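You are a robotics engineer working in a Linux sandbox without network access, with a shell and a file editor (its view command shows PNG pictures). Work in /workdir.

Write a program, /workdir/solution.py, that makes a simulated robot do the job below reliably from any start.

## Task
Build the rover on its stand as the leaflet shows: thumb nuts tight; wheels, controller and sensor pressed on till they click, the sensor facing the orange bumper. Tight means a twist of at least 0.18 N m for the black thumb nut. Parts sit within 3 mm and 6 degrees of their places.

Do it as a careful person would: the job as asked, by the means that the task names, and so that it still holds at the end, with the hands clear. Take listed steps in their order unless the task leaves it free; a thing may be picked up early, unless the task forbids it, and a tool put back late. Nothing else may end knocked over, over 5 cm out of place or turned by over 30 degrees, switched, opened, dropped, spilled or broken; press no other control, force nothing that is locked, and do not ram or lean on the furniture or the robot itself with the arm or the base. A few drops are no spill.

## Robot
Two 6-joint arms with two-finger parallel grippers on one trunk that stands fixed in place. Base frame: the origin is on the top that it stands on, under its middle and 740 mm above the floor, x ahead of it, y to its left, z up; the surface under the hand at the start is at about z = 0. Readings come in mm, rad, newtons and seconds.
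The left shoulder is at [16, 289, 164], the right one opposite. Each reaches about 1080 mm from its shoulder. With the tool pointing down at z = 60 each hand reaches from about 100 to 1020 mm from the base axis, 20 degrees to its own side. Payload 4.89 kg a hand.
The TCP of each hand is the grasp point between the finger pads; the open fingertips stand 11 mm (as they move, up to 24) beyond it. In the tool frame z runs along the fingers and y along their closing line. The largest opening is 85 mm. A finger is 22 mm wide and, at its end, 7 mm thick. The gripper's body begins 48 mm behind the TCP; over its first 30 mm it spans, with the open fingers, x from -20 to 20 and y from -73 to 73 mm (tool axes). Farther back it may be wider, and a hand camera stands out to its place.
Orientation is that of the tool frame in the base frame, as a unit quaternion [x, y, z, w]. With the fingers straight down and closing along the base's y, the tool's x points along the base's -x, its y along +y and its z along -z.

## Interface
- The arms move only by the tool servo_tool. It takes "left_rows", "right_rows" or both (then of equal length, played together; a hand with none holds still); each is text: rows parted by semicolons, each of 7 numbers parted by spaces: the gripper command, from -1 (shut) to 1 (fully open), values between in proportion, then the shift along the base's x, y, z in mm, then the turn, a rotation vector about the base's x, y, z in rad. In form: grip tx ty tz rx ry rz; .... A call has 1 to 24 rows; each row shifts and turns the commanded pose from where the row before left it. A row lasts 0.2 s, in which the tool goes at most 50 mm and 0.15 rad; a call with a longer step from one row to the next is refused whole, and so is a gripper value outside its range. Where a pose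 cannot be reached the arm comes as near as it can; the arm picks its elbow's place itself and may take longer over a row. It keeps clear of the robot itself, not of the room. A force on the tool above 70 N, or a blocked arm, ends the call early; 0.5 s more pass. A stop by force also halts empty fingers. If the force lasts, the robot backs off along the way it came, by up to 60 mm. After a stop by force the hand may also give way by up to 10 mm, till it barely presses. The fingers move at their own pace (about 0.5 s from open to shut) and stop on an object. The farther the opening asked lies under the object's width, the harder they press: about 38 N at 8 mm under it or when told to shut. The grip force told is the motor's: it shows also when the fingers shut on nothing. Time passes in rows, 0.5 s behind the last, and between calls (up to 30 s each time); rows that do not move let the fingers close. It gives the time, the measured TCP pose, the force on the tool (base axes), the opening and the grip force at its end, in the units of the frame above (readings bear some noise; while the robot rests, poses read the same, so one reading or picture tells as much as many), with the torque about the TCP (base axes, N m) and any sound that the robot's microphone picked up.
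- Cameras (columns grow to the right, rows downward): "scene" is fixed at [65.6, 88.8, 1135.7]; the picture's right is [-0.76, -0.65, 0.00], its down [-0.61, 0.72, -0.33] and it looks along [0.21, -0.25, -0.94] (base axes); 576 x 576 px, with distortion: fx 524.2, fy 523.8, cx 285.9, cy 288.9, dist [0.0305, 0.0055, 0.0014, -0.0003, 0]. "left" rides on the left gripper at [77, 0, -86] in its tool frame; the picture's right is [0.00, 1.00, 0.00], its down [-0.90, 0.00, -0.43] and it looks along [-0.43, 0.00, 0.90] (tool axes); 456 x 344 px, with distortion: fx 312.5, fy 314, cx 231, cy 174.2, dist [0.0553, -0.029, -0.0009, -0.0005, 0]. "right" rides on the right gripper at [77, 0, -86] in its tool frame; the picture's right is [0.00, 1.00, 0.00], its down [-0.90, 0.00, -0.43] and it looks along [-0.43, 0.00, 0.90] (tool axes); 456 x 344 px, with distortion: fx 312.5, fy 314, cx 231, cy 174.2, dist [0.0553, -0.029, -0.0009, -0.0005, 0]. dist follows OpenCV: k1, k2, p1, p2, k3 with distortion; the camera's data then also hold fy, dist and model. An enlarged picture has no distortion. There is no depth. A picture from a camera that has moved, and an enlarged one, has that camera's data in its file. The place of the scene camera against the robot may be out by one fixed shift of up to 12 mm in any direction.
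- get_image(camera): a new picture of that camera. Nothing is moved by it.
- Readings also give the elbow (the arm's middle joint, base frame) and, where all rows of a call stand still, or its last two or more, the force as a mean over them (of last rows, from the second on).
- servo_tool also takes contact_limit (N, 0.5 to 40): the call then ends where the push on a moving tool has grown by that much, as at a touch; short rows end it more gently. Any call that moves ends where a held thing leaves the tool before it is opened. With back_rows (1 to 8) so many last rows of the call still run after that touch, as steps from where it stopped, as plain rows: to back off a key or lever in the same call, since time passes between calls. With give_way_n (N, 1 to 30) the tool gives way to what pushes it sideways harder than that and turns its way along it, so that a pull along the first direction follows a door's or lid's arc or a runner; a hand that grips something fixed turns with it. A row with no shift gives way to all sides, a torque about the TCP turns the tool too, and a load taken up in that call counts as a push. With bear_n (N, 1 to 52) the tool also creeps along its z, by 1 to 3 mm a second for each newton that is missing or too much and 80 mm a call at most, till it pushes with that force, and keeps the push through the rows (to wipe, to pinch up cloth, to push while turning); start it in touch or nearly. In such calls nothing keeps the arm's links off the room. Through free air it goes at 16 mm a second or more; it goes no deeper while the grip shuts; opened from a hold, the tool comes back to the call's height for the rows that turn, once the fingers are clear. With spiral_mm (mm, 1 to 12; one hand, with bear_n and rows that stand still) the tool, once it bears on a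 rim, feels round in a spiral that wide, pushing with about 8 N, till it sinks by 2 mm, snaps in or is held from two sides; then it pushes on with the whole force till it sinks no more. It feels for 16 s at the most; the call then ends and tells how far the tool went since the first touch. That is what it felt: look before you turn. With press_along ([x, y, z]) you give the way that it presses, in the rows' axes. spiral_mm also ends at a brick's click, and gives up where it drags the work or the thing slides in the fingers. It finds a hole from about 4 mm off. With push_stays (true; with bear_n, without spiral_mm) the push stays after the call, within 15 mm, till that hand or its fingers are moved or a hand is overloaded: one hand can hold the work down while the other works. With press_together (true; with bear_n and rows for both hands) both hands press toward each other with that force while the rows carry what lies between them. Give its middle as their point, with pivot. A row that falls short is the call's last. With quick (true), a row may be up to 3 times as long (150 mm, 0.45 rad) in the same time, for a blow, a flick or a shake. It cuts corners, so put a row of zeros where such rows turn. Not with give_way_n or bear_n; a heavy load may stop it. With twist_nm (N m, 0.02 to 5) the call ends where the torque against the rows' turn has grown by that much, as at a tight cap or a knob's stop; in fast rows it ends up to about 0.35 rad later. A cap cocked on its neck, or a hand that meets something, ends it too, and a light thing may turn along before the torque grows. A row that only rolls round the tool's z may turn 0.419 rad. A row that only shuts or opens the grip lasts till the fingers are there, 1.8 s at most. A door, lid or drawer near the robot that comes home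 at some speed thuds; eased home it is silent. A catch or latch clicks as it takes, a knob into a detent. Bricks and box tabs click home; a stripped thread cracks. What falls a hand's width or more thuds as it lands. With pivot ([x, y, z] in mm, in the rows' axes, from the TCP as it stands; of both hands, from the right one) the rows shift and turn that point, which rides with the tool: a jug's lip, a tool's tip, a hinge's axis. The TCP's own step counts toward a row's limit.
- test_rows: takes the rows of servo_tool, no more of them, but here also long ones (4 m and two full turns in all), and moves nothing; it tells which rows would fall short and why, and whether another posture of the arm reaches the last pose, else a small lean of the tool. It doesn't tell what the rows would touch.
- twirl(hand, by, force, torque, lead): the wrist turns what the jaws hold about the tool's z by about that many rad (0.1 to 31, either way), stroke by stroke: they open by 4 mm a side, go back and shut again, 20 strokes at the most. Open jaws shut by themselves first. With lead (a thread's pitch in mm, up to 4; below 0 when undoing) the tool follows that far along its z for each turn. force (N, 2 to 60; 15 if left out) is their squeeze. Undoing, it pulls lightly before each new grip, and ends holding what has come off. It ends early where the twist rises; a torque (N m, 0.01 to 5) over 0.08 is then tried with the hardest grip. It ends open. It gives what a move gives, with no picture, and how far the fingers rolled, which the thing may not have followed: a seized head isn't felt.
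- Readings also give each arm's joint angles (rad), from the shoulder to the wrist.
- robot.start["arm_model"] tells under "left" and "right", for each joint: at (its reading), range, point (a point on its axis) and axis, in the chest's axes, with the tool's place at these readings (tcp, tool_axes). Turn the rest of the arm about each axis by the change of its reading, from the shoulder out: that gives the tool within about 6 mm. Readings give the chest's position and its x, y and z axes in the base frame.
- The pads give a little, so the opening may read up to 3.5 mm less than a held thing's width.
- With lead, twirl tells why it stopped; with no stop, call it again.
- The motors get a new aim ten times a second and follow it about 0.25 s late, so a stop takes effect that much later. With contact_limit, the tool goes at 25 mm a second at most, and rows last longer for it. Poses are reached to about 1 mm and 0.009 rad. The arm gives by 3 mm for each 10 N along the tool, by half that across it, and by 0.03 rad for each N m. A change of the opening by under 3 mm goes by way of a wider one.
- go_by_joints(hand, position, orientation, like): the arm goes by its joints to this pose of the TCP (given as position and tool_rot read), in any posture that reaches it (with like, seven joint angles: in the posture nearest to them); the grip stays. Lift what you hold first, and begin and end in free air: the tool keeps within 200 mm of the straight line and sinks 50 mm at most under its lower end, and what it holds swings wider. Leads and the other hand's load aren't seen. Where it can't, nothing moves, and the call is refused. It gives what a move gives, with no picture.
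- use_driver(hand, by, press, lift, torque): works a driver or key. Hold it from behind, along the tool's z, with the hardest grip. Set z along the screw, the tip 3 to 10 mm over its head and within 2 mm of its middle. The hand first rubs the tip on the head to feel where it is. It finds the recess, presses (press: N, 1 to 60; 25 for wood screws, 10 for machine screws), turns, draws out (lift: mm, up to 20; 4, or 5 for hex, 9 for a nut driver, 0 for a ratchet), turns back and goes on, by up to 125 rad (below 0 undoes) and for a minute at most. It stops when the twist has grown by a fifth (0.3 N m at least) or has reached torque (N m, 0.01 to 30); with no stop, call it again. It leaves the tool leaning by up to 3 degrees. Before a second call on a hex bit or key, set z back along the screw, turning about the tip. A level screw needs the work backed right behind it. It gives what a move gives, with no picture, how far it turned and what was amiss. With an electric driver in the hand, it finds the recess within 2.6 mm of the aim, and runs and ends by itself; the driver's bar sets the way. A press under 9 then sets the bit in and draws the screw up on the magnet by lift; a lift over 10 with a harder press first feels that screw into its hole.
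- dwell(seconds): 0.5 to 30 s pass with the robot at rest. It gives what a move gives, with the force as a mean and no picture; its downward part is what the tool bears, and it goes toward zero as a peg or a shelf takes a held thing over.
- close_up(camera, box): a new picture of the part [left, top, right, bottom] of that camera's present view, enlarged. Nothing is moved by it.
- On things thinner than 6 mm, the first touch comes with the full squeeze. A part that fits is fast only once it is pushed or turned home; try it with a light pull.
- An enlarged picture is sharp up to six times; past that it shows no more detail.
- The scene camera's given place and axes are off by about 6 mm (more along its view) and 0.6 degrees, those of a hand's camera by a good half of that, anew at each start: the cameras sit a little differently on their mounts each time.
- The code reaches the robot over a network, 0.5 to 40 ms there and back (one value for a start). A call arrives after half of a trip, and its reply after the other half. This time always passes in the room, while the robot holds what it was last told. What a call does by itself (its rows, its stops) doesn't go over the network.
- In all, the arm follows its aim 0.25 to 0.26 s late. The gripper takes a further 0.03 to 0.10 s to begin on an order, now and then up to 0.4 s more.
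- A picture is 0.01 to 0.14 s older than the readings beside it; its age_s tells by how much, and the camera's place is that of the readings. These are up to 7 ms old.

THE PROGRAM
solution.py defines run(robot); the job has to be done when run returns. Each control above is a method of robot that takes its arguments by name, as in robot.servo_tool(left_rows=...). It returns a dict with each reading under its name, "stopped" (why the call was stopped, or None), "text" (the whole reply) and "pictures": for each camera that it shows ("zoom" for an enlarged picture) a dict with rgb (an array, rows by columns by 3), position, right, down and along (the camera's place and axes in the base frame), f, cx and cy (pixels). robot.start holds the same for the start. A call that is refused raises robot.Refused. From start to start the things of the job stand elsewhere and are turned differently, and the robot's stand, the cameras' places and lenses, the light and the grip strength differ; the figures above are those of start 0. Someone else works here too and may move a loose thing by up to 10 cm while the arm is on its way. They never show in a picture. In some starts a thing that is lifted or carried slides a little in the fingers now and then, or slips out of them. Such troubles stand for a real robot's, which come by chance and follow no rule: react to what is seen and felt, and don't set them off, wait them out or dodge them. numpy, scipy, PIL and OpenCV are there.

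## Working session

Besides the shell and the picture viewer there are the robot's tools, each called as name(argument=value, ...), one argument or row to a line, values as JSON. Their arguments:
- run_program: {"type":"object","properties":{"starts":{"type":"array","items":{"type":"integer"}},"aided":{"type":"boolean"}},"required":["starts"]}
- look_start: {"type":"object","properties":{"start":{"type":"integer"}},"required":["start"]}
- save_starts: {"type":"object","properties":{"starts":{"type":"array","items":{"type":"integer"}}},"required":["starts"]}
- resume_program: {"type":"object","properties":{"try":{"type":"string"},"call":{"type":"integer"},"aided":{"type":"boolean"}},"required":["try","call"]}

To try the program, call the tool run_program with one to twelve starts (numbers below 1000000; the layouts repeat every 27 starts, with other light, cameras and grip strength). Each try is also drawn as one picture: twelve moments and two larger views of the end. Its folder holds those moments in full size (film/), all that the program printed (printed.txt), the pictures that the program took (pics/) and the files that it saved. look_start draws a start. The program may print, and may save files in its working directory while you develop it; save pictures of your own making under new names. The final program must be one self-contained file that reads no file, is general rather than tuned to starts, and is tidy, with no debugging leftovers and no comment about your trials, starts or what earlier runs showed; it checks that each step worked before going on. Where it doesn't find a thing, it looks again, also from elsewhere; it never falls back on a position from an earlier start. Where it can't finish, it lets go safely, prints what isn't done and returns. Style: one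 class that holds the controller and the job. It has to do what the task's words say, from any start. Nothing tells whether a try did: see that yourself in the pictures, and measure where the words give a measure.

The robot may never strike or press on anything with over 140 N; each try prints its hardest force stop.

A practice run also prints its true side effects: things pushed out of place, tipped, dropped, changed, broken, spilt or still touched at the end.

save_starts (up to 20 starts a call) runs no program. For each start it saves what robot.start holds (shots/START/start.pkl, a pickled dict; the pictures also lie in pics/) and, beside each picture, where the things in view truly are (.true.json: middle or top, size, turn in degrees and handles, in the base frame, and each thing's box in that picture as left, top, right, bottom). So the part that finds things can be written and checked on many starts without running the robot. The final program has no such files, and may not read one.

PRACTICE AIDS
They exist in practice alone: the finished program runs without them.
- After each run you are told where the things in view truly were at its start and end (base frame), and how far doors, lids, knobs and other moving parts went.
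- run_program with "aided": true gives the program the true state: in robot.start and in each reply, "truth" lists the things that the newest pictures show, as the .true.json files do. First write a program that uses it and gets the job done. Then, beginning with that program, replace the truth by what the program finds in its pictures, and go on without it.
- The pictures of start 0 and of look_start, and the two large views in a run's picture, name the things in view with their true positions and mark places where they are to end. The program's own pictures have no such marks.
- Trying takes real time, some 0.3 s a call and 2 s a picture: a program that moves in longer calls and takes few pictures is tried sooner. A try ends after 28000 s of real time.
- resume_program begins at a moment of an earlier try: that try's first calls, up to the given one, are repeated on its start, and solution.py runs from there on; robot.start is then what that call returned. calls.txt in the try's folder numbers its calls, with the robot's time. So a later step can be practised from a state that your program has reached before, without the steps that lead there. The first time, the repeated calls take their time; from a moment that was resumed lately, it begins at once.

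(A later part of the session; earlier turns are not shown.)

```bash
cd /workdir && sed -n 291,562p src/d_ctrl.py
```

```text
        rgb = rgb * (MAT_COLOUR / np.median(self.mat_colours[hand], 0)).astype(np.float32)
        blockers = placed(fingers(self.reading[f"{hand}_opening"]), tool)
        return View(hand, rgb, camera @ self.correction[hand], shot["f"], shot["cx"] - 0.5, shot["cy"] - 0.5,
                    tool, blockers)

    def true_pose(self, hand):
        """The tool's pose as the camera's data give it, which is finer than the reading."""
        return self.picture(hand, carry(self.aim[hand], [(-9, -9, 20), (9, 9, 20)])).tool

    def among_things(self, view, without=None):
        """The view with all that is known to stand in the way."""
        return view._replace(blockers=view.blockers + self.bulk(SURE, without))

    def find_chassis(self, view):
        """The chassis' pose in a view, or None."""
        postures = [pose(PLATE_HEIGHT * Z, yaw * Z) for yaw in range(0, 360, 10)]
        for pixel in spot_marks(view, "chassis", cover(view, view.blockers))[:4]:
            guess = best_matches(view, "chassis", pixel, postures, 130)[0].pose
            fit = fit_pose([view], CHASSIS, guess, (10, 10, 5, 0.2, 0.2, 5), (10, 7, 4, 2, 1.5))
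            if fit.agreement > 0.55 and fit.shown > 0.5:
                return fit.pose
        return None

    def calibrate(self, hand):
        """Looks at the chassis from several sides to learn the true place of the hand's camera."""
        side, views, guesses = HANDS[hand], [], []
        for x, y, reach, yaw, pitch in CALIBRATION_VIEWS:
            target = carry(self.chassis, (x, y * side, 0))
            if len(views) < 6 and self.visit(hand, aimed(target, reach, side * yaw, pitch)):
                self.rest()
                view = self.picture(hand)
                pixel = project(view, self.chassis[:3, 3])
                guess = match(view, "chassis", pixel, [shifted(self.chassis, -self.chassis[:3, 3] * (1, 1, 0))], 20)
                fits = [fit_pose([view], CHASSIS, start, (6, 6, 6, 0.5, 0.5, 2), reaches)
                        for start in (guess[0].pose, self.chassis) for reaches in ((6, 4, 2, 1.2), (3, 3, 2, 1.2))]
                fit = max(fits, key=lambda each: each.agreement)
                if fit.agreement > 0.65:
                    views.append(view)
                    guesses.append(fit.pose)
        if len(views) < 4:
            return False
        correction, self.chassis, misfit = fit_camera(views, guesses)
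        self.chassis_by_hand[hand] = self.chassis
        self.correction[hand] = self.correction[hand] @ correction
        return misfit < 0.3

    def postures(self, kind, ups, floor):
        """The poses in which a part may lie at the origin; a wheel may stand in a rack."""
        return [resting(kind, up, yaw, floor + (6 if kind == "wheel" and abs(up[2]) < 0.1 else 0))
                for up in ups for yaw in ((0,) if KINDS[kind].round and abs(up[2]) > 0.99 else range(0, 360, 15))]

    def identify(self, view, kind, pixel, ups, floor=0.0):
        """Fits a part that lies flat near a pixel."""
        size, fits = max(4.0, KINDS[kind].radius / 6), [Fit(None)]
        postures = self.postures(kind, ups, floor)
        for _, share, guess in best_matches(view, kind, pixel, postures, max(8, 0.9 * KINDS[kind].radius))[:3]:
            if share > 0.1:
                fits.append(fit_pose([view], SHAPES[kind], guess, (5, 5, 0.3, 0.3, 0.3, 10), (size, size, 2.5, 1.5, 1)))
        return max(fits, key=quality)

    def missing(self, kind, least=0.0):
        """How many parts of a kind have not been seen at least that well."""
        return KINDS[kind].count - sum(part.kind == kind and part.quality >= least for part in self.parts)

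    def scan(self, hand):
        """Looks for parts that lie as usual and are not yet surely known, from where the hand stands."""
        whole = self.picture(hand)
        for kind in (kind for kind in list(KINDS)[1:] if self.missing(kind, SURE)):
            hidden = cover(whole, whole.blockers + self.bulk(SURE))
            for pixel in spot_marks(whole, kind, hidden)[:14]:
                fit = self.identify(self.among_things(whole), kind, pixel, KINDS[kind].ups)
                if quality(fit) < 0.4 or self.occupied(kind, fit.pose, self.bulk(SURE)):
                    continue
                close = self.picture(hand, carry(fit.pose, SKINS[kind]))
                if close is not None:
                    close = self.among_things(close)
                    fit = self.identify(close, kind, project(close, fit.pose[:3, 3]), KINDS[kind].ups)
                    if fit.pose is not None:
                        self.add_part(kind, likeliest([close], kind, fit))
                if not self.missing(kind, SURE):
                    break
        return whole

    def suspects(self, view, kind):
        """Yields the points at which a view shows a kind's paints where nothing known has them.

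        With each comes the height of what lies under it.
        """
        paints = set(KINDS[kind].marks) | ({"plate", None} if "black" in KINDS[kind].marks else set())
        known = [solid for solid in self.solids() if solid.paint in paints and solid.half.max() > 3]
        eye, middle = view.camera[:3, 3], resting(kind, KINDS[kind].ups[0])[2, 3]
        for pixel in spot_marks(view, kind, cover(view, view.blockers + known))[:20]:
            way = rays(view, [pixel])
            floor = eye[2] + way[0, 2] * depths(self.bulk(), eye, way).min()
            floor = floor if floor > PLATE_HEIGHT - 3 else 0.0
            point = on_level(view, pixel, floor + middle)
            near_mat = ndimage.maximum_filter(self.ground_free, 21)[cells(point)] or floor > 0
            if (near_mat and self.clutter[cells(point)] < 0 and (abs(point[:2]) < WORK_AREA).all() and way[0, 2] < 0
                    and min(length((point - base)[:2]) for base in [0 * Z, *self.bases.values()]) > 75):
                yield point, floor

    def weigh(self, hand, kind, point, floor):
        """Rates a suspect by one enlarged picture; gives the rating and where its middle seems to be."""
        view = self.picture(hand, point + length(SKINS[kind]).max() * np.array(ALL_AXES), 25)
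        if view is None:
            return 0.0, point
        fit = self.identify(self.among_things(view), kind, project(view, point), STABLE_UPS[kind], floor)
        newly_there = floor > 0 or self.ground_free[cells(point)]
        return quality(fit) + 0.25 * newly_there, fit.pose[:3, 3] if quality(fit) > 0.45 else point

    def look_round(self, point, reach):
        """Yields the hand each time that its camera looks at a point from another side."""
        sides = [(hand, yaw, pitch, aimed(point, reach, yaw, pitch))
                 for hand in HANDS for yaw in range(0, 360, 30) for pitch in (-15, 0, 25, 50)]
        costs = np.array([self.strain(hand, tool) - 0.02 * abs(pitch) + 0.01 * length(turn_between(self.aim[hand], tool))
                          + self.intrusion(carry(tool, hand_points(OPEN))) / 2 + 2 * (hand in self.parked)
                          + self.in_shadow(tool, point) for hand, _, pitch, tool in sides])
        looks = np.array([(tool @ CAMERA_MOUNT)[:3, 2] for *_, tool in sides])
        for _ in range(10):
            best = costs.argmin()
            if costs[best] > 40:
                return
            hand, tool = sides[best][0], sides[best][3]
            costs += 6 * (looks @ looks[best] > np.cos(np.radians(24)))
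            costs[best] = np.inf
            if self.visit(hand, tool):
                costs += [0 if other == hand else 3 for other, *_ in sides]
                yield hand

    def in_shadow(self, tool, point):
        """A cost for known things that hide a point from the camera."""
        eye = carry(tool, CAMERA_MOUNT[:3, 3])
        sight = point + 8 * np.array(ALL_AXES) - eye
        return 8 * (depths(self.bulk(), eye, unit(sight)).min(0) < length(sight) - 12).mean()

    def examine(self, kind, point):
        """Looks closely at a point from three sides for a part in any pose."""
        views, size = [], length(SKINS[kind]).max()
        for hand in self.look_round(point, 190 + size):
            self.rest()
            view = self.picture(hand, point + size * np.array(ALL_AXES), 26)
            views += [self.among_things(view)] if view else []
            if len(views) == 3:
                break
        fits = [fit for fit in locate(views, kind, point) if self.supported(kind, fit.pose)] if len(views) > 1 else []
        if fits:
            fit = likeliest(views, kind, fits[0])
            self.trace_locate(views, kind, fit)
            self.add_part(kind, fit._replace(pose=levelled(kind, fit.pose)))

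    def supported(self, kind, where):
        """Whether a part in this pose would rest on the mat, in a rack or on something known."""
        points = carry(where, SKINS[kind])
        lowest = points[:, 2].min()
        return lowest > -2.5 and (lowest < (12 if kind == "wheel" else 2.5) or distance_to(points, self.solids()) < 2.5)

    def search(self, kind, near=None):
        """Looks for one more part of a kind, round a point first and then everywhere; tells whether one is found."""
        def stations():
            if near is not None:
                yield from islice(self.look_round(near * (1, 1, 0) + 20 * Z, 330), 3)
            for hand in sorted(HANDS, key=lambda name: name in self.parked):
                yield from (hand for tool in self.lookouts(hand) if self.visit(hand, tool))
            yield from islice(self.look_round(self.chassis[:3, 3], 300), 6)

        def fresh(point):
            return all(length((point - other)[:2]) > 18 for other in tried)

        def found_among(rated):
            for _, point in sorted(rated, key=lambda each: -each[0]):
                if fresh(point):
                    tried.append(point)
                    self.examine(kind, point)
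                    if self.missing(kind, SURE) < unsure:
                        return True
            return False

        tried, doubtful, missing, unsure = [], [], self.missing(kind), self.missing(kind, SURE)
        for hand in stations():
            leads = [lead for lead in self.suspects(self.picture(hand), kind) if fresh(lead[0])]
            if near is not None:
                leads.sort(key=lambda lead: length((lead[0] - near)[:2]))
            rated = [self.weigh(hand, kind, *lead) for lead in leads[:5]]
            doubtful += rated
            if found_among([each for each in rated if each[0] > 0.75]):
                return True
        doubtful = sorted((each for each in doubtful if fresh(each[1])), key=lambda each: -each[0])
        return found_among(doubtful[:8]) or self.missing(kind) < missing

    def find_lost(self):
        """Looks for the parts that have fallen or were moved."""
        while self.lost:
            kind, near = self.lost.pop(0)
            if self.missing(kind):
                self.search(kind, near)

    def bulk(self, least=0.0, without=None):
        """The larger solids of the chassis and of the parts that were seen at least that well."""
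        things = [solid for part in self.parts if part.quality >= least and part is not without and part is not self.held
                  for solid in placed(SHAPES[part.kind], self.pose_of(part))]
        return [solid for solid in things + placed(CHASSIS + STAND, self.chassis) if solid.half.min() > 1.6]

    @staticmethod
    def occupied(kind, where, solids):
        """Whether a part in this pose would lie inside one of the solids."""
        return distance_to(carry(where, 0.6 * SKINS[kind][::4]), solids) < -1.0

    def add_part(self, kind, fit):
        """Takes a find in, unless something that is better known takes up its place."""
        part = SimpleNamespace(kind=kind, pose=fit.pose, quality=quality(fit), seat=None)
        in_seat = any(self.begun(part, seat) for seat in self.seats if seat.kind == kind and seat.part is None)
        rivals = [other for other in self.parts
                  if other.seat is None and self.occupied(kind, fit.pose, placed(SHAPES[other.kind], other.pose))]
        if (part.quality < 0.55 or (self.occupied(kind, fit.pose, self.bulk(MOUNTED)) and not in_seat)
                or any(part.quality < min(SURE, other.quality) for other in rivals)):
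            return
        for other in rivals:
            self.forget(other)
            if other.quality >= SURE:
                self.lost.append((other.kind, other.pose[:3, 3]))
        self.parts.append(part)
        if self.missing(kind) < 0:
            self.forget(min(self.loose(kind), key=lambda each: each.quality))
        if kind == "wheel" and 31 < fit.pose[2, 3] < 37 and abs(fit.pose[2, 2]) < 0.2:
            self.racks += placed(RACK, axes(unit(fit.pose[:3, 2] * (1, 1, 0)), Z, fit.pose[:3, 3] * (1, 1, 0)))

    def forget(self, part):
        self.parts = [other for other in self.parts if other is not part]

    def map_ground(self, view):
        """Notes where the bare mat shows; large areas where it never does are clutter."""
        pixels = project(view, GROUND)
        shown = sample(cover(view, view.blockers), pixels) < 0.01
        self.ground_seen |= shown
        self.ground_free |= shown & (sample(likeness(tones(cv2.blur(view.rgb, (3, 3))), "mat"), pixels) > 0.6)
        known = np.zeros_like(shown)
        known[cells(skin(self.solids(), 4))] = True
        other = self.ground_seen & ~self.ground_free & ~ndimage.binary_dilation(known, iterations=2)
        other = ndimage.binary_opening(ndimage.binary_closing(other, np.ones((4, 4))), np.ones((10, 10)))
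        other = ndimage.binary_closing(other, np.ones((15, 15)))
        other |= ~self.ground_seen & (GROUND[..., 0] > 500)
        self.clutter = CELL * (ndimage.distance_transform_edt(other) - ndimage.distance_transform_edt(~other))

    def lookouts(self, hand):
        side = HANDS[hand]
        return [shifted(tool, np.array([x, y * side, 440]) - carry(tool, CAMERA_MOUNT[:3, 3]))
                for x, y, yaw, pitch in ((240, 90, 0, 28), (420, 100, 0, 18), (400, 390, 0, 18), (240, 300, 0, 32))
                for tool in [pointing(yaw * side, pitch)]]

    def survey(self):
        """Finds the chassis, calibrates both cameras on it and finds the parts."""
        for hand in HANDS:
            self.move(hand, shifted(self.aim[hand], max(0, 350 - self.aim[hand][2, 3]) * Z))
        for hand in HANDS:
            for tool in self.lookouts(hand):
                if self.chassis is None and self.visit(hand, tool):
                    self.chassis = self.find_chassis(self.picture(hand))
            if self.chassis is None or not (self.calibrate(hand) or self.calibrate(hand)):
                return False
            for tool in self.lookouts(hand):
                if self.visit(hand, tool):
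                    self.map_ground(self.scan(hand))
        unsure = [part for part in self.parts if part.quality < SURE]
        self.parts = [part for part in self.parts if part.quality >= SURE]
        for part in unsure:
            self.examine(part.kind, part.pose[:3, 3])
        for kind in list(KINDS)[1:]:
            while self.missing(kind, SURE) and self.search(kind):
                pass
        for part in self.parts:
            self.ground_free |= length((GROUND - part.pose[:3, 3])[..., :2]) < length(SKINS[part.kind]).max() + 10
        return True
```

```bash
cd /workdir && sed -n 1,280p src/e_job.py
```

```text
    # ------------------------------------------------------------ planning

    def crowding(self, tool, width, solids, gaps):
        """A cost for how near the hand comes to things, and the widest of the finger gaps that fits."""
        if carry(tool, hand_points(width))[:, 2].min() < 1.0:
            return np.inf, 0
        for rank, gap in enumerate(gaps):
            points = carry(tool, hand_points(min(width + gap, OPEN)))
            room = min(distance_to(points, solids), 6)
            if room > (2.0 if gap != gaps[-1] else 0.9):
                return 0.7 * rank + (6 - room) ** 2 / 10 + self.intrusion(points) / 8, min(width + gap, OPEN)
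        return np.inf, 0

    @staticmethod
    def falls(holds, tools):
        """How far over the mat a part must be let go to keep the fingers off it, and a cost for that."""
        falls = np.maximum(1.5 - lowest_point(holds, tools), 0)
        return falls, np.where(falls < 7, 0.5 * falls, np.inf)

    def plans(self, part, targets, way, accepts=None, tries=12):
        """Yields ways to take a part to one of the targets (pose, cost), the best first.

        A plan that the caller marks as refused at its "pick" or "place" end makes similar ones dearer.
        """
        holds = [hold for hold in grasps(part.kind) if -(part.pose @ hold.tool)[2, 2] > 0.45]
        holds = [hold for hold in holds if accepts is None or accepts(hold)]
        if not holds or not targets:
            return
        names, solids = list(HANDS), self.solids(without=part)
        tools = np.array([hold.tool for hold in holds])
        picks, places = part.pose @ tools, np.array([target for target, _ in targets]) @ tools[:, None]
        costs = np.array([self.strain(hand, picks)[:, None] + self.strain(hand, places) + 0.3 * (hand in self.parked)
                          for hand in names])
        costs += np.array([hold.cost for hold in holds])[:, None] + [cost for _, cost in targets]
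        falls, fall_costs = self.falls(holds, places)
        places[..., 2, 3] += falls
        costs += fall_costs
        for hand, tool in self.failed_grips:
            costs[names.index(hand)] += 3.0 * alike(picks, tool)[:, None]
        known = {}

        def crowding(tool, width, gaps):
            key = (np.round(tool * 100).astype(int).tobytes(), gaps)
            if key not in known:
                known[key] = self.crowding(tool, width, solids, gaps)
            return known[key]

        for _ in range(tries):
            best, least = SimpleNamespace(cost=np.inf), costs.min(2)
            for h, k in zip(*np.unravel_index(least.argsort(axis=None), least.shape)):
                if least[h, k] >= best.cost or len(known) > 8000:
                    break
                at_pick, opening = crowding(picks[k], holds[k].width, (14, 6))
                for t in costs[h, k].argsort():
                    if costs[h, k, t] + at_pick >= best.cost:
                        break
                    at_place, release = crowding(places[k, t], holds[k].width, (8, 4))
                    if costs[h, k, t] + at_pick + at_place < best.cost:
                        best = SimpleNamespace(
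                            cost=costs[h, k, t] + at_pick + at_place, hand=names[h], part=part, hold=tools[k],
                            grip=inverse(tools[k]), width=holds[k].width, opening=opening, release=release,
                            target=targets[t][0], fall=falls[k, t], way=way, refused=None, begun=False)
            if best.cost == np.inf:
                return
            yield best
            ends = picks[:, None] if best.refused == "pick" else places
            bad = (part.pose if best.refused == "pick" else best.target) @ best.hold
            costs[names.index(best.hand)] += 0.3 + 4.0 * alike(ends, bad)

    def first_reachable(self, plans):
        """The first plan that the arm can carry out, or None."""
        for plan in plans:
            hand, pick, place = plan.hand, plan.part.pose @ plan.hold, shifted(plan.target @ plan.hold, plan.fall * Z)
            self.make_way(hand)
            lookout, raised = backed(pick, LOOK_BACK), shifted(pick, 10 * Z)
            there = self.route(hand, self.aim[hand], lookout) + [pick] * 6 + [raised]
            if not self.reachable(hand, there):
                plan.refused = "pick"
            elif any(self.reachable(hand, there[::3] + route + [place] * 6 + [backed(place, 50)])
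                     for route in self.carrying_routes(plan, raised, shifted(place, -15 * plan.way))):
                return plan
            else:
                plan.refused = "place"
        return None

    def carrying_routes(self, plan, start, end):
        """Yields a route over bare mat and then a direct one."""
        for direct in (False, True):
            yield self.route(plan.hand, start, end, carry(plan.grip, SKINS[plan.part.kind]), direct)

    def way_out(self, plan, tool):
        """The sideways shift that frees a held part from under an overhang, so that it can be lifted."""
        points = np.r_[carry(plan.part.pose, SKINS[plan.part.kind]), carry(tool, hand_points(plan.width))]
        solids = self.solids(without=plan.part)
        needed = min(1.0, distance_to(points + 3 * Z, solids) - 0.3)

        def room(shift):
            stops = [shift / 2 + 3 * Z] + [shift + rise * Z for rise in range(3, 70, 6)]
            return min(distance_to(points + stop, solids) for stop in stops)

        shifts = [0 * Z] + [size * heading(a) for size in (8, 16, 28, 45) for a in range(0, 360, 45)]
        return next((shift for shift in shifts if room(shift) >= needed), 0 * Z)

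    def free_spots(self, part):
        """A few places on the mat, with their costs, where a part can be laid down and gripped again."""
        taken = (self.clutter > 0) | ~self.ground_seen
        taken[cells(skin(self.solids(without=part), 5))] = True
        taken |= distance(placed([box((0, 0, -PLATE_HEIGHT), (220, 190, 9))], self.chassis)[0], GROUND) < 0
        room = ndimage.distance_transform_edt(~taken) * CELL - length(SKINS[part.kind][:, :2]).max()
        reach = np.min([length(GROUND - base) for base in self.bases.values()], 0)
        cost = (np.maximum(0, 45 - room) / 6 + np.maximum(0, 330 - reach) / 15 + np.maximum(0, 200 - GROUND[..., 0]) / 15
                + length((GROUND - part.pose[:3, 3])[..., :2]) / 400)
        cost[room < 8] = np.inf
        spots = []
        while len(spots) < 4 and np.isfinite(cost.min()):
            best = np.unravel_index(cost.argmin(), cost.shape)
            spots.append((GROUND[best], cost[best]))
            cost[length(GROUND - GROUND[best]) < 80] = np.inf
        return spots

    def plan_regrasp(self, part):
        """A plan that lays a part down in the open, in a pose from which it is easily brought to its seat."""
        kind, spots = part.kind, self.free_spots(part)
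        if not spots:
            return None
        lying, costs = map(np.array, zip(*((shifted(resting(kind, up, yaw), spot), cost) for spot, cost in spots
                                           for up in STABLE_UPS[kind] for yaw in range(0, 360, 30))))
        costs += sum(6.0 * alike(lying, earlier) for earlier in self.laid + [part.pose])
        holds = [hold for hold in grasps(kind) if abs(hold.tool[:3, 1]).max() > 0.999]
        tools = lying @ np.array([hold.tool for hold in holds])[:, None]
        falls, fall_costs = self.falls(holds, tools)
        strains = np.array([self.strain(hand, tools) for hand in HANDS])
        taking = np.where(falls < 0.5, strains, np.inf) + np.array([hold.cost for hold in holds])[:, None] + 4
        to_go = np.array([0.0 if self.off_upright(kind, where[2, :3]) < 1 else 40.0 for where in lying])
        for _ in range(2):
            leaving = (strains + fall_costs + costs + to_go).min(2, keepdims=True)
            to_go = np.minimum(to_go, (taking + leaving).min((0, 1)))
        return self.first_reachable(self.plans(part, list(zip(lying, costs + to_go)), -Z))

    def off_upright(self, kind, up):
        """How far a part with this axis pointing up has to be tipped to go into the next seat of its kind."""
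        seat = next(seat for seat in self.seats if seat.kind == kind and seat.part is None)
        return angle(1, max(up @ target[2, :3] for target in same_poses(kind, seat.where)))

    def loose(self, kind):
        return [part for part in self.parts if part.kind == kind and part.seat is None]

    def begun(self, part, seat):
        """If a loose part stands in line with the seat and has entered it: its gap, and its pose when home."""
        way = self.chassis[:3, :3] @ seat.way
        home = min(same_poses(seat.kind, self.chassis @ seat.where), key=lambda each: length(turn_between(each, part.pose)))
        if KINDS[seat.kind].round:
            home = without_spin(home, part.pose)
        offset = (home - part.pose)[:3, 3]
        if length(np.cross(offset, way)) < 2.5 and offset @ way < seat.entry + 2 and length(turn_between(home, part.pose)) < 5:
            return offset @ way, home
        return None

    def plan_mounting(self, seat, parts):
        """A plan that takes one of the parts straight to the seat, or None."""
        targets = [(target, 0.0) for target in same_poses(seat.kind, self.chassis @ seat.where)]
        accepts = (lambda hold: hold.tool[2, 2] < -0.999) if seat.kind == "nut" else None
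        way = self.chassis[:3, :3] @ seat.way
        for part in parts:
            if self.begun(part, seat):
                plan = self.first_reachable(self.plans(part, [(self.begun(part, seat)[1], 0.0)], way, accepts))
                if plan:
                    plan.begun = True
                return plan
        options = [next(self.plans(part, targets, way, accepts), None) for part in parts]
        for option in sorted(filter(None, options), key=lambda plan: plan.cost):
            plan = self.first_reachable(self.plans(option.part, targets, way, accepts))
            if plan:
                return plan
        return None

    def plan_clearing(self, parts):
        """A plan that lays one of the parts down in the open, or else one that lies close to them."""
        def nearness(other):
            return min(length(other.pose[:3, 3] - part.pose[:3, 3]) for part in parts)

        neighbours = [other for other in self.parts if other.seat is None and 0 < nearness(other) < 120]
        parts = sorted(parts, key=lambda part: self.off_upright(part.kind, part.pose[2, :3]))
        for part in parts + sorted(neighbours, key=nearness):
            threaded = part.kind == "nut" and any(self.begun(part, seat) for seat in self.seats if seat.kind == "nut")
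            plan = None if threaded else self.plan_regrasp(part)
            if plan:
                return plan
        return None

    def in_the_way(self, seat):
        """The loose parts that lie on the chassis, or that would hinder the seat's wheel."""
        where, way = self.chassis @ seat.where, self.chassis[:3, :3] @ seat.way
        space = [solid for out in (0, 12) if seat.kind == "wheel"
                 for solid in placed(SHAPES[seat.kind], shifted(where, -out * way))]
        return [part for part in self.parts if part.seat is None and (
            part.pose[2, 3] > PLATE_HEIGHT and length(part.pose[:2, 3] - self.chassis[:2, 3]) < 125
            or any(distance_to(carry(part.pose, SKINS[part.kind]) + rise * Z, space) < 7.9 for rise in (0, 15, 30)))]

    # ------------------------------------------------------------ handling parts

    def sight(self, hand, part):
        """Measures a loose part anew; tells whether it still lies about where it did."""
        view = self.picture(hand, carry(part.pose, SKINS[part.kind]))
        if view is None:
            return False
        view = self.among_things(view, part)
        fit = max((fit_pose([view], SHAPES[part.kind], part.pose, (4, 4, 0.1, 0.1, 0.1, 4), reaches)
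                   for reaches in ((5, 3, 1.5, 0.8), (2, 1.5, 0.8))), key=quality)
        if KINDS[part.kind].round:
            fit = fit._replace(pose=without_spin(fit.pose, part.pose))
        fit = likeliest([view], part.kind, fit)
        self.trace("sight", view, part.kind, fit, part.pose)
        if fit.agreement < 0.62 or fit.shown < 0.25:
            return False
        part.pose = fit.pose
        return True

    def lose(self, hand, part, near):
        """Gives a part up as lost, takes the hand out of the way and looks for the part again."""
        self.held = None
        self.forget(part)
        self.lost.append((part.kind, near))
        self.move(hand, shifted(self.aim[hand], 50 * Z), 15)
        self.find_lost()

    def dropped(self, plan):
        """Whether the part has left the fingers."""
        return (abs(self.reading[f"{plan.hand}_opening"] - plan.width + 1) > 3
                or "left the tool" in str(self.reading["stopped"]))

    def holds(self, plan):
        """Whether the hand still holds the part; if not, the part is looked for."""
        if self.dropped(plan):
            self.lose(plan.hand, plan.part, carry(self.aim[plan.hand], plan.grip[:3, 3]))
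            return False
        return True

    def pick(self, plan):
        """Grips the plan's part; tells whether the hand then holds it."""
        hand, part, planned = plan.hand, plan.part, plan.part.pose
        self.opening[hand] = OPEN
        if not self.travel(hand, backed(planned @ plan.hold, LOOK_BACK)):
            self.failed_grips.append((hand, planned @ plan.hold))
            return False
        self.rest()
        if not self.sight(hand, part):
            self.failed_grips.append((hand, planned @ plan.hold))
            self.lose(hand, part, planned[:3, 3])
            return False
        tool = part.pose @ plan.hold
        cost, self.opening[hand] = self.crowding(tool, plan.width, self.solids(without=part), (14, 6))
        if cost == np.inf or length(turn_between(planned, part.pose)) > 10:
            self.opening[hand] = OPEN
            return False
        near, opening = backed(tool, 45), self.opening[hand]
        gripped = (self.follow(hand, self.line(hand, self.aim[hand], near, 15) + [near])
                   and self.move(hand, tool, 5, contact_limit=8))
        if gripped:
            tool = self.settle(hand, tool, tool[:3, 2], 1.2)
            self.set_fingers(hand, max(plan.width - 12, 0))
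            gripped = not self.dropped(plan)
        if not gripped:
            self.failed_grips.append((hand, tool))
            self.set_fingers(hand, opening)
            self.withdraw(hand, 50)
            self.lose(hand, part, part.pose[:3, 3])
            return False
        grip = inverse(tool) @ part.pose
        plan.grip = shifted(grip, (inverse(plan.hold) - grip)[1, 3] * Y)
        self.held = part
        return plan.begun or self.lift(plan, tool)

    def lift(self, plan, tool):
        """Gently frees a gripped part from where it lies; tells whether the hand then holds it."""
        hand, shift = plan.hand, self.way_out(plan, tool)
        for step in ([3 * Z, shift] if shift.any() else []) + [10 * Z]:
            self.move(hand, shifted(self.aim[hand], step), 4, contact_limit=6)
        return self.holds(plan)
```

```bash
cd /workdir && sed -n 281,545p src/e_job.py; cat dev.py; cat build.sh st.sh lg.sh
```

```text
    def withdraw(self, hand, by):
        self.move(hand, backed(self.aim[hand], by), 15)

    def release(self, plan):
        self.set_fingers(plan.hand, plan.release)
        self.held = None
        self.withdraw(plan.hand, 70)

    def settle(self, hand, goal, way, tolerance):
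        """Nudges the tool till it truly stands on the line along way through the goal; gives its pose."""
        for attempt in range(4):
            tool = self.true_pose(hand)
            miss, twist = goal[:3, 3] - tool[:3, 3], turn_between(tool, goal)
            on_line = length(np.cross(miss, way)) < tolerance + 0.1 * attempt
            if attempt == 3 or length(miss) > 8 or (on_line and length(miss) < 1.2 and length(twist) < 0.3):
                return tool
            gain = 1.0 if length(miss) > 1.5 else 0.6
            self.move(hand, shifted(turned(self.aim[hand], twist * (length(twist) > 0.2)), gain * miss))
            self.rest()

    def check_chassis(self, hand):
        """Measures the chassis anew, as it has some play on its stand."""
        view = self.picture(hand)
        if self.held is not None:
            view = view._replace(blockers=view.blockers + placed(SHAPES[self.held.kind], self.held.pose))
        shape = CHASSIS + [solid for part in self.parts if part.seat is not None
                           for solid in placed(SHAPES[part.kind], part.seat.where)]
        self.chassis = self.chassis_by_hand[hand]
        fit = fit_pose([view], shape, self.chassis, (0.3, 0.3, 0.02, 0.01, 0.01, 0.1), (2, 1.2, 0.8))
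        self.trace("chassis", view, shape, fit, self.chassis)
        if fit.agreement > 0.5:
            self.chassis = turned(fit.pose, swing(fit.pose[:3, 2], Z))

    def check_grip(self, plan):
        """Measures how the part sits in the fingers, where it may have slid; tells whether that is sure."""
        kind = plan.part.kind
        view = self.among_things(self.picture(plan.hand, carry(self.aim[plan.hand] @ plan.grip, SKINS[kind]), 8))
        guess, tool_axes = view.tool @ plan.grip, view.tool[:3, :3]
        fit = fit_pose([view], SHAPES[kind], guess, (0.3, 0.4, 0.1, 0.1, 0.3, 0.3), (1.5, 1, 0.8), tool_axes)
        for shift, turn in product((0 * Z, 3 * Z, 4 * X, -4 * X), (0, -7, 7)):
            if fit.agreement > 0.85:
                break
            start = view.tool @ pose(shift + 12 * Z, turn * Y) @ pose(-12 * Z) @ plan.grip
            rival = fit_pose([view], SHAPES[kind], start, (3, 0.4, 3, 0.2, 6, 0.3), (4, 2.5, 1.5, 1, 0.8), tool_axes)
            if rival.agreement > fit.agreement + 0.08 and rival.shown > 0.7 * fit.shown:
                fit = rival
        self.trace("grip", view, kind, fit, guess)
        if fit.agreement < 0.55 or length(turn_between(fit.pose, likeliest([view], kind, fit).pose)) > 45:
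            return False
        plan.part.pose, plan.grip = fit.pose, inverse(view.tool) @ fit.pose
        return True

    def bring(self, plan, target):
        """Carries the held part to a pose; tells whether it got there."""
        hand, end = plan.hand, target @ inverse(plan.grip)
        for _ in range(2):
            route = next((route for route in self.carrying_routes(plan, self.aim[hand], end)
                          if self.reachable(hand, route)), None)
            arrived = route is not None and self.follow(hand, route)
            self.rest()
            if not self.holds(plan):
                return False
            if arrived:
                return True
        return False

    def lay_down(self, plan, target):
        """Sets the held part down on the mat; tells whether the hand is then empty."""
        hand = plan.hand
        if not self.bring(plan, shifted(target, (14 + plan.fall) * Z)):
            return self.held is None
        sure = self.check_grip(plan)
        above = shifted(target, (6 + plan.fall) * Z) @ inverse(plan.grip)
        if self.move(hand, above, 4, contact_limit=6):
            self.move(hand, shifted(above, -7.5 * Z), 2, contact_limit=5)
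        self.release(plan)
        plan.part.pose = target
        self.laid = self.laid[-3:] + [target]
        if not sure:
            self.lose(hand, plan.part, target[:3, 3])
        return True

    def put_back(self, plan):
        """Lays the held part down on the mat, so that it can be gripped anew."""
        kind, hand, now = plan.part.kind, plan.hand, self.aim[plan.hand] @ plan.grip
        up = max(STABLE_UPS[kind], key=lambda axis: axis @ now[2, :3])
        upright = turned(now, swing(now[:3, :3] @ up, Z))
        upright[:3, 3] = resting(kind, up)[:3, 3]
        targets = [(shifted(turned(upright, yaw * Z), spot), cost + abs(yaw) / 90)
                   for spot, cost in self.free_spots(plan.part) for yaw in range(-90, 91, 45)]
        targets.sort(key=lambda each: each[1] + self.strain(hand, each[0] @ inverse(plan.grip)))
        if not any(self.lay_down(plan, target) for target, _ in targets[:8]):
            self.let_go(hand)
            self.lose(hand, plan.part, self.aim[hand][:3, 3])

    def let_go(self, hand):
        """Lowers what the hand holds till it touches something, and opens the fingers."""
        self.move(hand, shifted(self.aim[hand], -self.aim[hand][2, 3] * Z), 5, contact_limit=5)
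        self.set_fingers(hand, min(self.reading[f"{hand}_opening"] + 8, OPEN))
        self.held = None
        self.withdraw(hand, 70)

    # ------------------------------------------------------------ mounting parts

    def mount(self, plan, seat):
        """Takes the held part to its seat and fastens it there; tells whether it then sits right."""
        hand = plan.hand
        if seat.kind == "nut" and not plan.begun:
            plan.target = turned(plan.target, (100 - self.roll(hand, plan.target @ plan.hold)) * Z)
        where = inverse(self.chassis) @ plan.target
        if not plan.begun and not self.bring(plan, shifted(plan.target, -(seat.entry + 10) * plan.way)):
            self.failed_grips.append((hand, plan.part.pose @ plan.hold))
            return False
        for attempt in range(3):
            if attempt or not plan.begun:
                if not self.check_grip(plan):
                    break
                self.check_chassis(hand)
                plan.target = self.chassis @ where
                ready = shifted(plan.target, -(seat.entry + 2.5) * plan.way) @ inverse(plan.grip)
                self.move(hand, ready, 4)
                self.rest()
                self.settle(hand, ready, plan.way, 0.45)
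            if not self.holds(plan):
                return False
            if seat.kind == "nut":
                return self.finish(plan, seat, self.screw_on(plan, seat))
            if self.click_on(plan) if seat.kind in CLICK_FORCES else self.fit_in(plan, 3, 12):
                return self.finish(plan, seat, True)
            if not self.holds(plan):
                return False
            self.ease(plan)
            if not self.advance(plan, self.gap(plan) - seat.entry - 10, 2, contact_limit=4):
                return self.holds(plan) and self.finish(plan, seat, self.gap(plan) < 2.5)
        return False

    def gap(self, plan):
        """How far the held part still is from its target."""
        return (plan.target @ inverse(plan.grip) - self.read_pose(plan.hand))[:3, 3] @ plan.way

    def push(self, plan):
        """The force with which the hand presses along the plan's way."""
        return -np.dot(self.reading[f"{plan.hand}_force"], plan.way)

    def advance(self, plan, by, step, **options):
        return self.move(plan.hand, shifted(self.aim[plan.hand], by * plan.way), step, **options)

    def ease(self, plan):
        """Takes the push off the part."""
        if self.push(plan) > 2.5:
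            self.advance(plan, (1 - self.push(plan)) / ARM_STIFFNESS, 2)

    def fit_in(self, plan, beyond, force):
        """Moves the held part into its seat, feeling for the way if it lands on a rim."""
        for _ in range(2):
            if self.gap(plan) > 2.5 - beyond and not self.dropped(plan):
                if self.advance(plan, self.gap(plan) + beyond, force / 4, contact_limit=force) or self.gap(plan) < 2.5:
                    break
        self.trace_state(plan, "in")
        if self.gap(plan) > 2.5 and not self.dropped(plan):
            self.follow(plan.hand, [self.aim[plan.hand]], bear_n=max(force, 8), spiral_mm=4, press_along=list(plan.way))
            self.lose_track(plan.hand)
            self.trace_state(plan, "spiral")
        return self.gap(plan) < 2.5 and not self.dropped(plan)

    def click_on(self, plan):
        """Presses the held part on, a little harder each time, till it is heard to click."""
        self.sounds = []
        self.fit_in(plan, 0, 6)
        for _ in range(14):
            if any("snap" in sound or "click" in sound for sound in self.sounds):
                return True
            if self.dropped(plan) or abs(self.gap(plan)) > 4 or self.push(plan) > CLICK_FORCES[plan.part.kind]:
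                break
            self.advance(plan, 0.8, 1)
            self.trace_state(plan, "push")
        return False

    def screw_on(self, plan, seat):
        """Starts the held thumb nut on its stud and turns it till it is tight."""
        hand, stud = plan.hand, plan.target[:3, 3]
        if not plan.begun:
            self.advance(plan, self.gap(plan) - seat.entry, 1.5, contact_limit=8)
            self.trace_state(plan, "touch")
            turns = [pose(stud, 8.4 * row * plan.way) @ pose(-stud) @ self.aim[hand] for row in range(1, 25)]
            self.follow(hand, [self.aim[hand]], bear_n=5)
            self.trace_state(plan, "bear")
            self.follow(hand, turns, bear_n=5, twist_nm=0.15)
            self.lose_track(hand)
            self.trace_state(plan, "started")
        if self.dropped(plan):
            return False
        gap = np.clip(self.gap(plan), 0, seat.entry)
        self.set_fingers(hand, plan.release)
        square = turned(self.true_pose(hand), swing(self.aim[hand][:3, 2], plan.way))
        square[:3, 3] = (plan.target @ plan.hold)[:3, 3] - gap * plan.way
        self.move(hand, square, 3)
        self.settle(hand, square, plan.way, 0.5)
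        for twist in (NUT_TWISTS[0],) * 3 + (NUT_TWISTS[1],):
            self.take(self.robot.twirl(hand=hand, by=31, lead=THREAD_PITCH, torque=twist))
            self.lose_track(hand)
            gap -= THREAD_PITCH * self.reading["fingers rolled"] / (2 * np.pi)
            self.trace_state(plan, "twirl %s" % self.reading["fingers rolled"])
            if self.reading["stopped"]:
                return "torque asked" in self.reading["stopped"] and gap < 2
        return False

    def finish(self, plan, seat, fast):
        """Lets go of a part and checks by eye that it sits in its place."""
        hand, part = plan.hand, plan.part
        self.ease(plan)
        self.release(plan)
        self.set_fingers(hand, OPEN)
        where = self.chassis @ seat.where
        view = self.among_things(self.picture(hand, carry(where, SKINS[seat.kind])), part)
        fit = fit_pose([view], SHAPES[seat.kind], where, (1, 1, 0.5, 1, 1, 1))
        self.trace("seat", view, seat.kind, fit, where)
        if not fast or fit.agreement < 0.66 or length(fit.pose[:3, 3] - where[:3, 3]) > 2.5:
            self.lose(hand, part, where[:3, 3])
            part = next((each for each in self.loose(seat.kind) if self.begun(each, seat)), None)
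            if not fast or part is None or self.begun(part, seat)[0] > 2:
                return False
        part.seat, part.quality, seat.part = seat, MOUNTED, part
        return True

    def fill(self, seat):
        """Gets a part into the seat, turning it over or clearing others away if need be; tells whether that worked."""
        for _ in range(16):
            if not self.loose(seat.kind) and not self.search(seat.kind):
                return False
            self.find_lost()
            parts = ([part for part in self.loose(seat.kind) if self.begun(part, seat)]
                     or self.in_the_way(seat) or self.loose(seat.kind))
            plan = self.plan_mounting(seat, [part for part in parts if part.kind == seat.kind])
            if plan:
                if self.pick(plan) and self.mount(plan, seat):
                    return True
            else:
                plan = self.plan_clearing(parts)
                if plan is None:
                    return False
                if self.pick(plan):
                    self.lay_down(plan, plan.target)
            if self.held is not None:
                self.put_back(plan)
        return False

    # ------------------------------------------------------------ the job

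    def run(self):
        """Builds the rover step by step and reports what is left undone."""
        try:
            if self.survey():
                all(self.fill(seat) for seat in self.seats)
        finally:
            for hand in HANDS:
                self.park(hand)
        undone = [seat.name for seat in self.seats if seat.part is None]
        print("Not done: " + ", ".join(undone) if undone else "The rover is built.")

    def trace(self, *a):
        pass

    trace_locate = trace_state = trace
from dv import *
from rover import *
import time, os
class Dev(RoverBuilder):
    count=0
    def log(s,*a): print('[%.0f]'%s.reading['time_s'],*a,flush=True)
    def snap(s,view,items,text):
        s.count+=1; cv2.imwrite('o%03d.jpg'%s.count,overlay(view,items,1,'%d %s'%(s.count,text))); return s.count
    def trace(s,tag,view,kind,fit,guess):
        n=s.snap(view,[(SHAPES[kind] if isinstance(kind,str) else kind,fit.pose)],tag)
        A=view.tool[:3,:3] if tag=='grip' else np.eye(3)
        s.log(' ',tag,'o%d'%n,'a%.2f s%.2f'%(fit.agreement,fit.shown),(fit.pose[:3,3]-guess[:3,3])@A,turn_between(guess,fit.pose)@A)
    def trace_miss(s,goal,tool): pass
    def trace_locate(s,views,kind,fit):
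        n=[s.snap(v,[(SHAPES[kind],fit.pose)],'locate') for v in views]; s.log('  locate',kind,'o%d'%n[0],show(fit.pose),'up',fit.pose[2,:3],'a%.2f s%.2f %d'%fit[1:])
        pickle.dump((views,kind,fit),open('loc%d.pkl'%n[0],'wb'))
    def search(s,kind,near=None):
        s.log('SEARCH',kind,near)
        if s.reading['time_s']>3200: raise RuntimeError('too long')
        return super().search(kind,near)
    def fill(s,seat):
        r=super().fill(seat); s.log('DONE' if r else 'FAILED',seat.name); return r
    def weigh(s,hand,kind,point,floor):
        r=super().weigh(hand,kind,point,floor); s.log('  weigh',kind,point.round(),round(floor),'%.2f'%r[0]); return r
    def add_part(s,kind,fit):
        if fit.pose is not None: s.log('  found',kind,fit.pose[:3,3].round(1),round(quality(fit),2))
        super().add_part(kind,fit)
    def calibrate(s,h):
        r=super().calibrate(h); s.log('cal',h,r,show(s.correction[h]),show(s.chassis)); return r
    def first_reachable(s,plans):
        p=super().first_reachable(plans)
        if p:
            a,b=p.part.pose@p.hold,p.target@p.hold
            s.log('PLAN',p.part.kind,p.hand,'cost %.1f'%p.cost,'from',p.part.pose[:3,3].round(),'lean %.0f %.0f roll %.0f %.0f'%(angle(a[:3,2],-Z),angle(b[:3,2],-Z),s.roll(p.hand,a),s.roll(p.hand,b)),'tcp',p.hold[:3,3].round(1),'w',p.width,p.opening,p.release)
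        return p
    def trace_state(s,plan,tag): s.state(plan.hand,'%s gap %.1f'%(tag,s.gap(plan)))
    def state(s,h,tag=''):
        r=s.reading; s.log('  ',tag,carry(inverse(s.chassis),r[h+'_position']).round(1),'F',r[h+'_force'],'T',r[h+'_torque'],'o',r[h+'_opening'],r[h+'_gripper_force'])
    DROP=0.0
    def bring(s,plan,target):
        s.drop=plan if s.rng.random()<s.DROP else None
        r=super().bring(plan,target); s.drop=None; return r
    def follow(s,hand,poses,**o):
        plan=getattr(s,'drop',None)
        if plan is not None and len(poses)>8:
            s.drop=None; k=int(s.rng.integers(2,len(poses)-2)); super().follow(hand,poses[:k])
            s.opening[hand]=min(plan.width+12,OPEN); s.log('FORCED DROP',plan.part.kind,carry(s.aim[hand],plan.grip[:3,3]).round())
            super().follow(hand,poses[k:k+2]); return False
        return super().follow(hand,poses,**o)
    def save(s,name):
        d={k:v for k,v in s.__dict__.items() if k not in('robot','drop')}; d['reading']={k:v for k,v in s.reading.items() if k not in('pictures','truth')}
        pickle.dump(d,open(name+'.pkl','wb')); s.log('SAVED',name,'call',s.robot.n)
    def load(s,f):
        s.__dict__.update(pickle.load(open(f,'rb')))
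    def __init__(s,robot,state=None):
        s.robot=Counted(robot); s.rng=np.random.default_rng(int(abs(np.sum(robot.start['left_position']+robot.start['left_force']))*100))
        if state: s.load(state)
        else: RoverBuilder.__init__(s,s.robot)
class Counted:
    def __init__(s,r): s.r=r; s.n=0; s.start=r.start; s.Refused=r.Refused
    def __getattr__(s,k):
        f=getattr(s.r,k)
        def g(**a):
            s.n+=1; r=f(**a)
            if k=='test_rows' and 'fall short' in r['text']: print('   test:',[l for l in r['text'].split('\n') if 'fall short' in l][0][:200])
            elif r.get('stopped') and not ('as much as was asked' in r['stopped'] and a.get('contact_limit') not in(8,4)): print('   #%d stop:'%s.n,r['stopped'][:110])
            if k=='servo_tool' and 'short' in r['text']: print('   #%d SHORT:'%s.n,[l for l in r['text'].split('\n') if 'short' in l][0][:200])
            snd=[l for l in r.get('text','').split('\n') if any(w in l.lower() for w in('sound','heard','click','thud'))]
            if snd: print('   #%d'%s.n,snd)
            return r
        return g
#!/bin/sh
cd /workdir && cat src/*.py > rover.py
#!/bin/sh
# st.sh batch : one line for each start
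for d in runs/$1_start*; do f=$d/printed.txt; n=$(grep -c '\] DONE' $f); echo "$(basename $d) done=$n t=$(grep '^\[' $f | tail -1 | cut -d']' -f1 | tr -d '[') search=$(grep -c SEARCH $f) forced=$(grep -c FORCED $f) left=$(grep -c 'left the tool' $f) hard=$(grep -c 'passed its limit\|blocked' $f) short=$(grep -c SHORT $f) $(grep 'FAILED\|Error' $f | grep -v 'r=super' | cut -c1-80 | tr '\n' ' ')"; done
#!/bin/sh
# lg.sh run [from-regex]
grep -v '^$' runs/$1/printed.txt | grep -v 'chassis o\|sight o\|rivals\|spokes\|found \|   test:\|  weigh' | cut -c1-${W:-140} | awk -v pat="${2:-.}" '$0~pat{p=1} p'
```

```bash
cd /workdir && ./lg.sh 022_start27 'DONE front right motor' | tail -40; echo ------; ./lg.sh 022_start38 'DONE rear left motor' | tail -40
```

```text
[268]    in gap 0.5 [ 18.3 -58.9  30. ] F [-1.3, 1.7, 8.6] T [0.16, -0.19, 0.06] o 18.7 21.0
[273]   seat o20 a0.86 s1.00 [-0.05 -0.1   0.09] [-0.41  0.61  0.6 ]
[273] DONE rear left motor
[273] PLAN motor left cost 1.3 from [131. 107.  11.] lean 0 0 roll -93 -138 tcp [-17.    0.   17.7] w 18.7 32.7 26.7
   #312 stop: stopped in row 4 (left hand): the held thing left the tool; the commanded pose is now the measured one
[289] FORCED DROP motor [170. 107.  33.]
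Traceback (most recent call last):
  File "solution.py", line 9, in run
    if not b.fill(seat): b.save('fail'); return
           ~~~~~~^^^^^^
  File "/workdir/dev.py", line 22, in fill
    r=super().fill(seat); s.log('DONE' if r else 'FAILED',seat.name); return r
  File "/workdir/rover.py", line 1787, in fill
    if self.pick(plan) and self.mount(plan, seat):
                           ~~~~~~~~~~^^^^^^^^^^^^
  File "/workdir/rover.py", line 1662, in mount
    if not plan.begun and not self.bring(plan, shifted(plan.target, -(seat.entry + 10) * plan.way)):
                              ~~~~~~~~~~^^^^^^^^^^^^^^^^^^^^^^^^^^^^^^^^^^^^^^^^^^^^^^^^^^^^^^^^^^^
  File "/workdir/dev.py", line 42, in bring
    r=super().bring(plan,target); s.drop=None; return r
  File "/workdir/rover.py", line 1610, in bring
    arrived = route is not None and self.follow(hand, route)
                                    ~~~~~~~~~~~^^^^^^^^^^^^^
  File "/workdir/dev.py", line 48, in follow
    super().follow(hand,poses[k:k+2]); return False
    ~~~~~~~~~~~~~~^^^^^^^^^^^^^^^^^^^
  File "/workdir/rover.py", line 814, in follow
    self.take(self.robot.servo_tool(**self.rows(hand, batch, self.aim[hand]), **options))
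              ~~~~~~~~~~~~~~~~~~~~~^^^^^^^^^^^^^^^^^^^^^^^^^^^^^^^^^^^^^^^^^^^^^^^^^^^^^
  File "/workdir/dev.py", line 64, in g
    s.n+=1; r=f(**a)
              ~^^^^^
Refused: row 1 steps farther than a row can; nothing moved
[289] SAVED fail call 313
cpu 32.818636128
------
[253] DONE rear left motor
[253] PLAN motor right cost 4.3 from [172. -10.  11.] lean 15 15 roll 32 -52 tcp [ 0.  11.3 13.1] w 63 77 71
[274]   grip o22 a0.92 s0.83 [0.14 0.06 0.14] [ 0.    0.03 -0.09]
[278] PLAN motor right cost 0.7 from [ 200. -120.   11.] lean 0 0 roll 51 -50 tcp [-17.    0.   17.7] w 18.7 32.7 26.7
[299] FORCED DROP motor [337.  14.  98.]
[302] SEARCH motor [337.69  57.28  97.61]
[366]   locate motor o24 [334.41  52.44  34.72 -60.94  -0.24 156.87] up [-0.67 -0.08  0.74] a0.30 s0.35 -61
[385]   locate motor o27 [ 327.47   55.51   51.92   -3.02   -0.27 -178.51] up [0.03 0.   1.  ] a0.30 s0.58 -102
[400]   locate motor o30 [368.99  13.52  55.18 -87.75  85.35  39.08] up [-0.86 -0.21 -0.47] a0.26 s0.53 -117
[416]   locate motor o33 [ 350.7    33.01   28.81   11.21 -121.79 -122.21] up [-0.  1.  0.] a0.46 s0.07 -2
[433]   locate motor o36 [286.94 109.71  24.21  -2.37  -2.44 -90.28] up [0.05 0.   1.  ] a0.33 s0.53 -80
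[433] SEARCH motor None
[497]   locate motor o39 [ 329.81   54.3    51.24    6.64 -124.46 -126.29] up [-0.02  1.    0.01] a0.37 s0.56 -72
[529]   locate motor o42 [ 354.67   22.65   61.97    4.88    8.05 -174.25] up [-0.06 -0.09  0.99] a0.43 s0.81 -59
[545]   locate motor o45 [329.28  57.64  50.07 -31.42  71.24 120.1 ] up [-0.63  0.62  0.47] a0.33 s0.40 -67
[563]   locate motor o48 [ 269.87  106.43   10.62  -13.63  120.17 -121.21] up [ 0.01 -1.    0.01] a0.49 s0.14 -1
[563] FAILED rear right motor
[563] SAVED fail call 554
cpu 104.834727059
```

```bash
cd /workdir && ./lg.sh 022_start31 'DONE front left wheel' | tail -50; echo ------; ./lg.sh 022_start35 'DONE controller' | tail -50
```

```text
[1452] DONE front left wheel
[1452] FAILED front right wheel
[1452] SAVED fail call 967
cpu 126.553190938
------
[1570] DONE controller
[1570] PLAN sensor left cost 0.2 from [372. 195.  14.] lean 0 0 roll -65 42 tcp [-0.   0.  15.2] w 46 60 54
[1583] FORCED DROP sensor [271. 123. 118.]
[1586] SEARCH sensor [270.68  90.85 143.92]
[1599]   locate sensor o98 [ 282.04  156.08   21.82   34.09 -106.74 -106.9 ] up [0. 1. 0.] a0.90 s1.00 299
[1599] FAILED sensor
[1599] SAVED fail call 1131
cpu 120.267586223
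```

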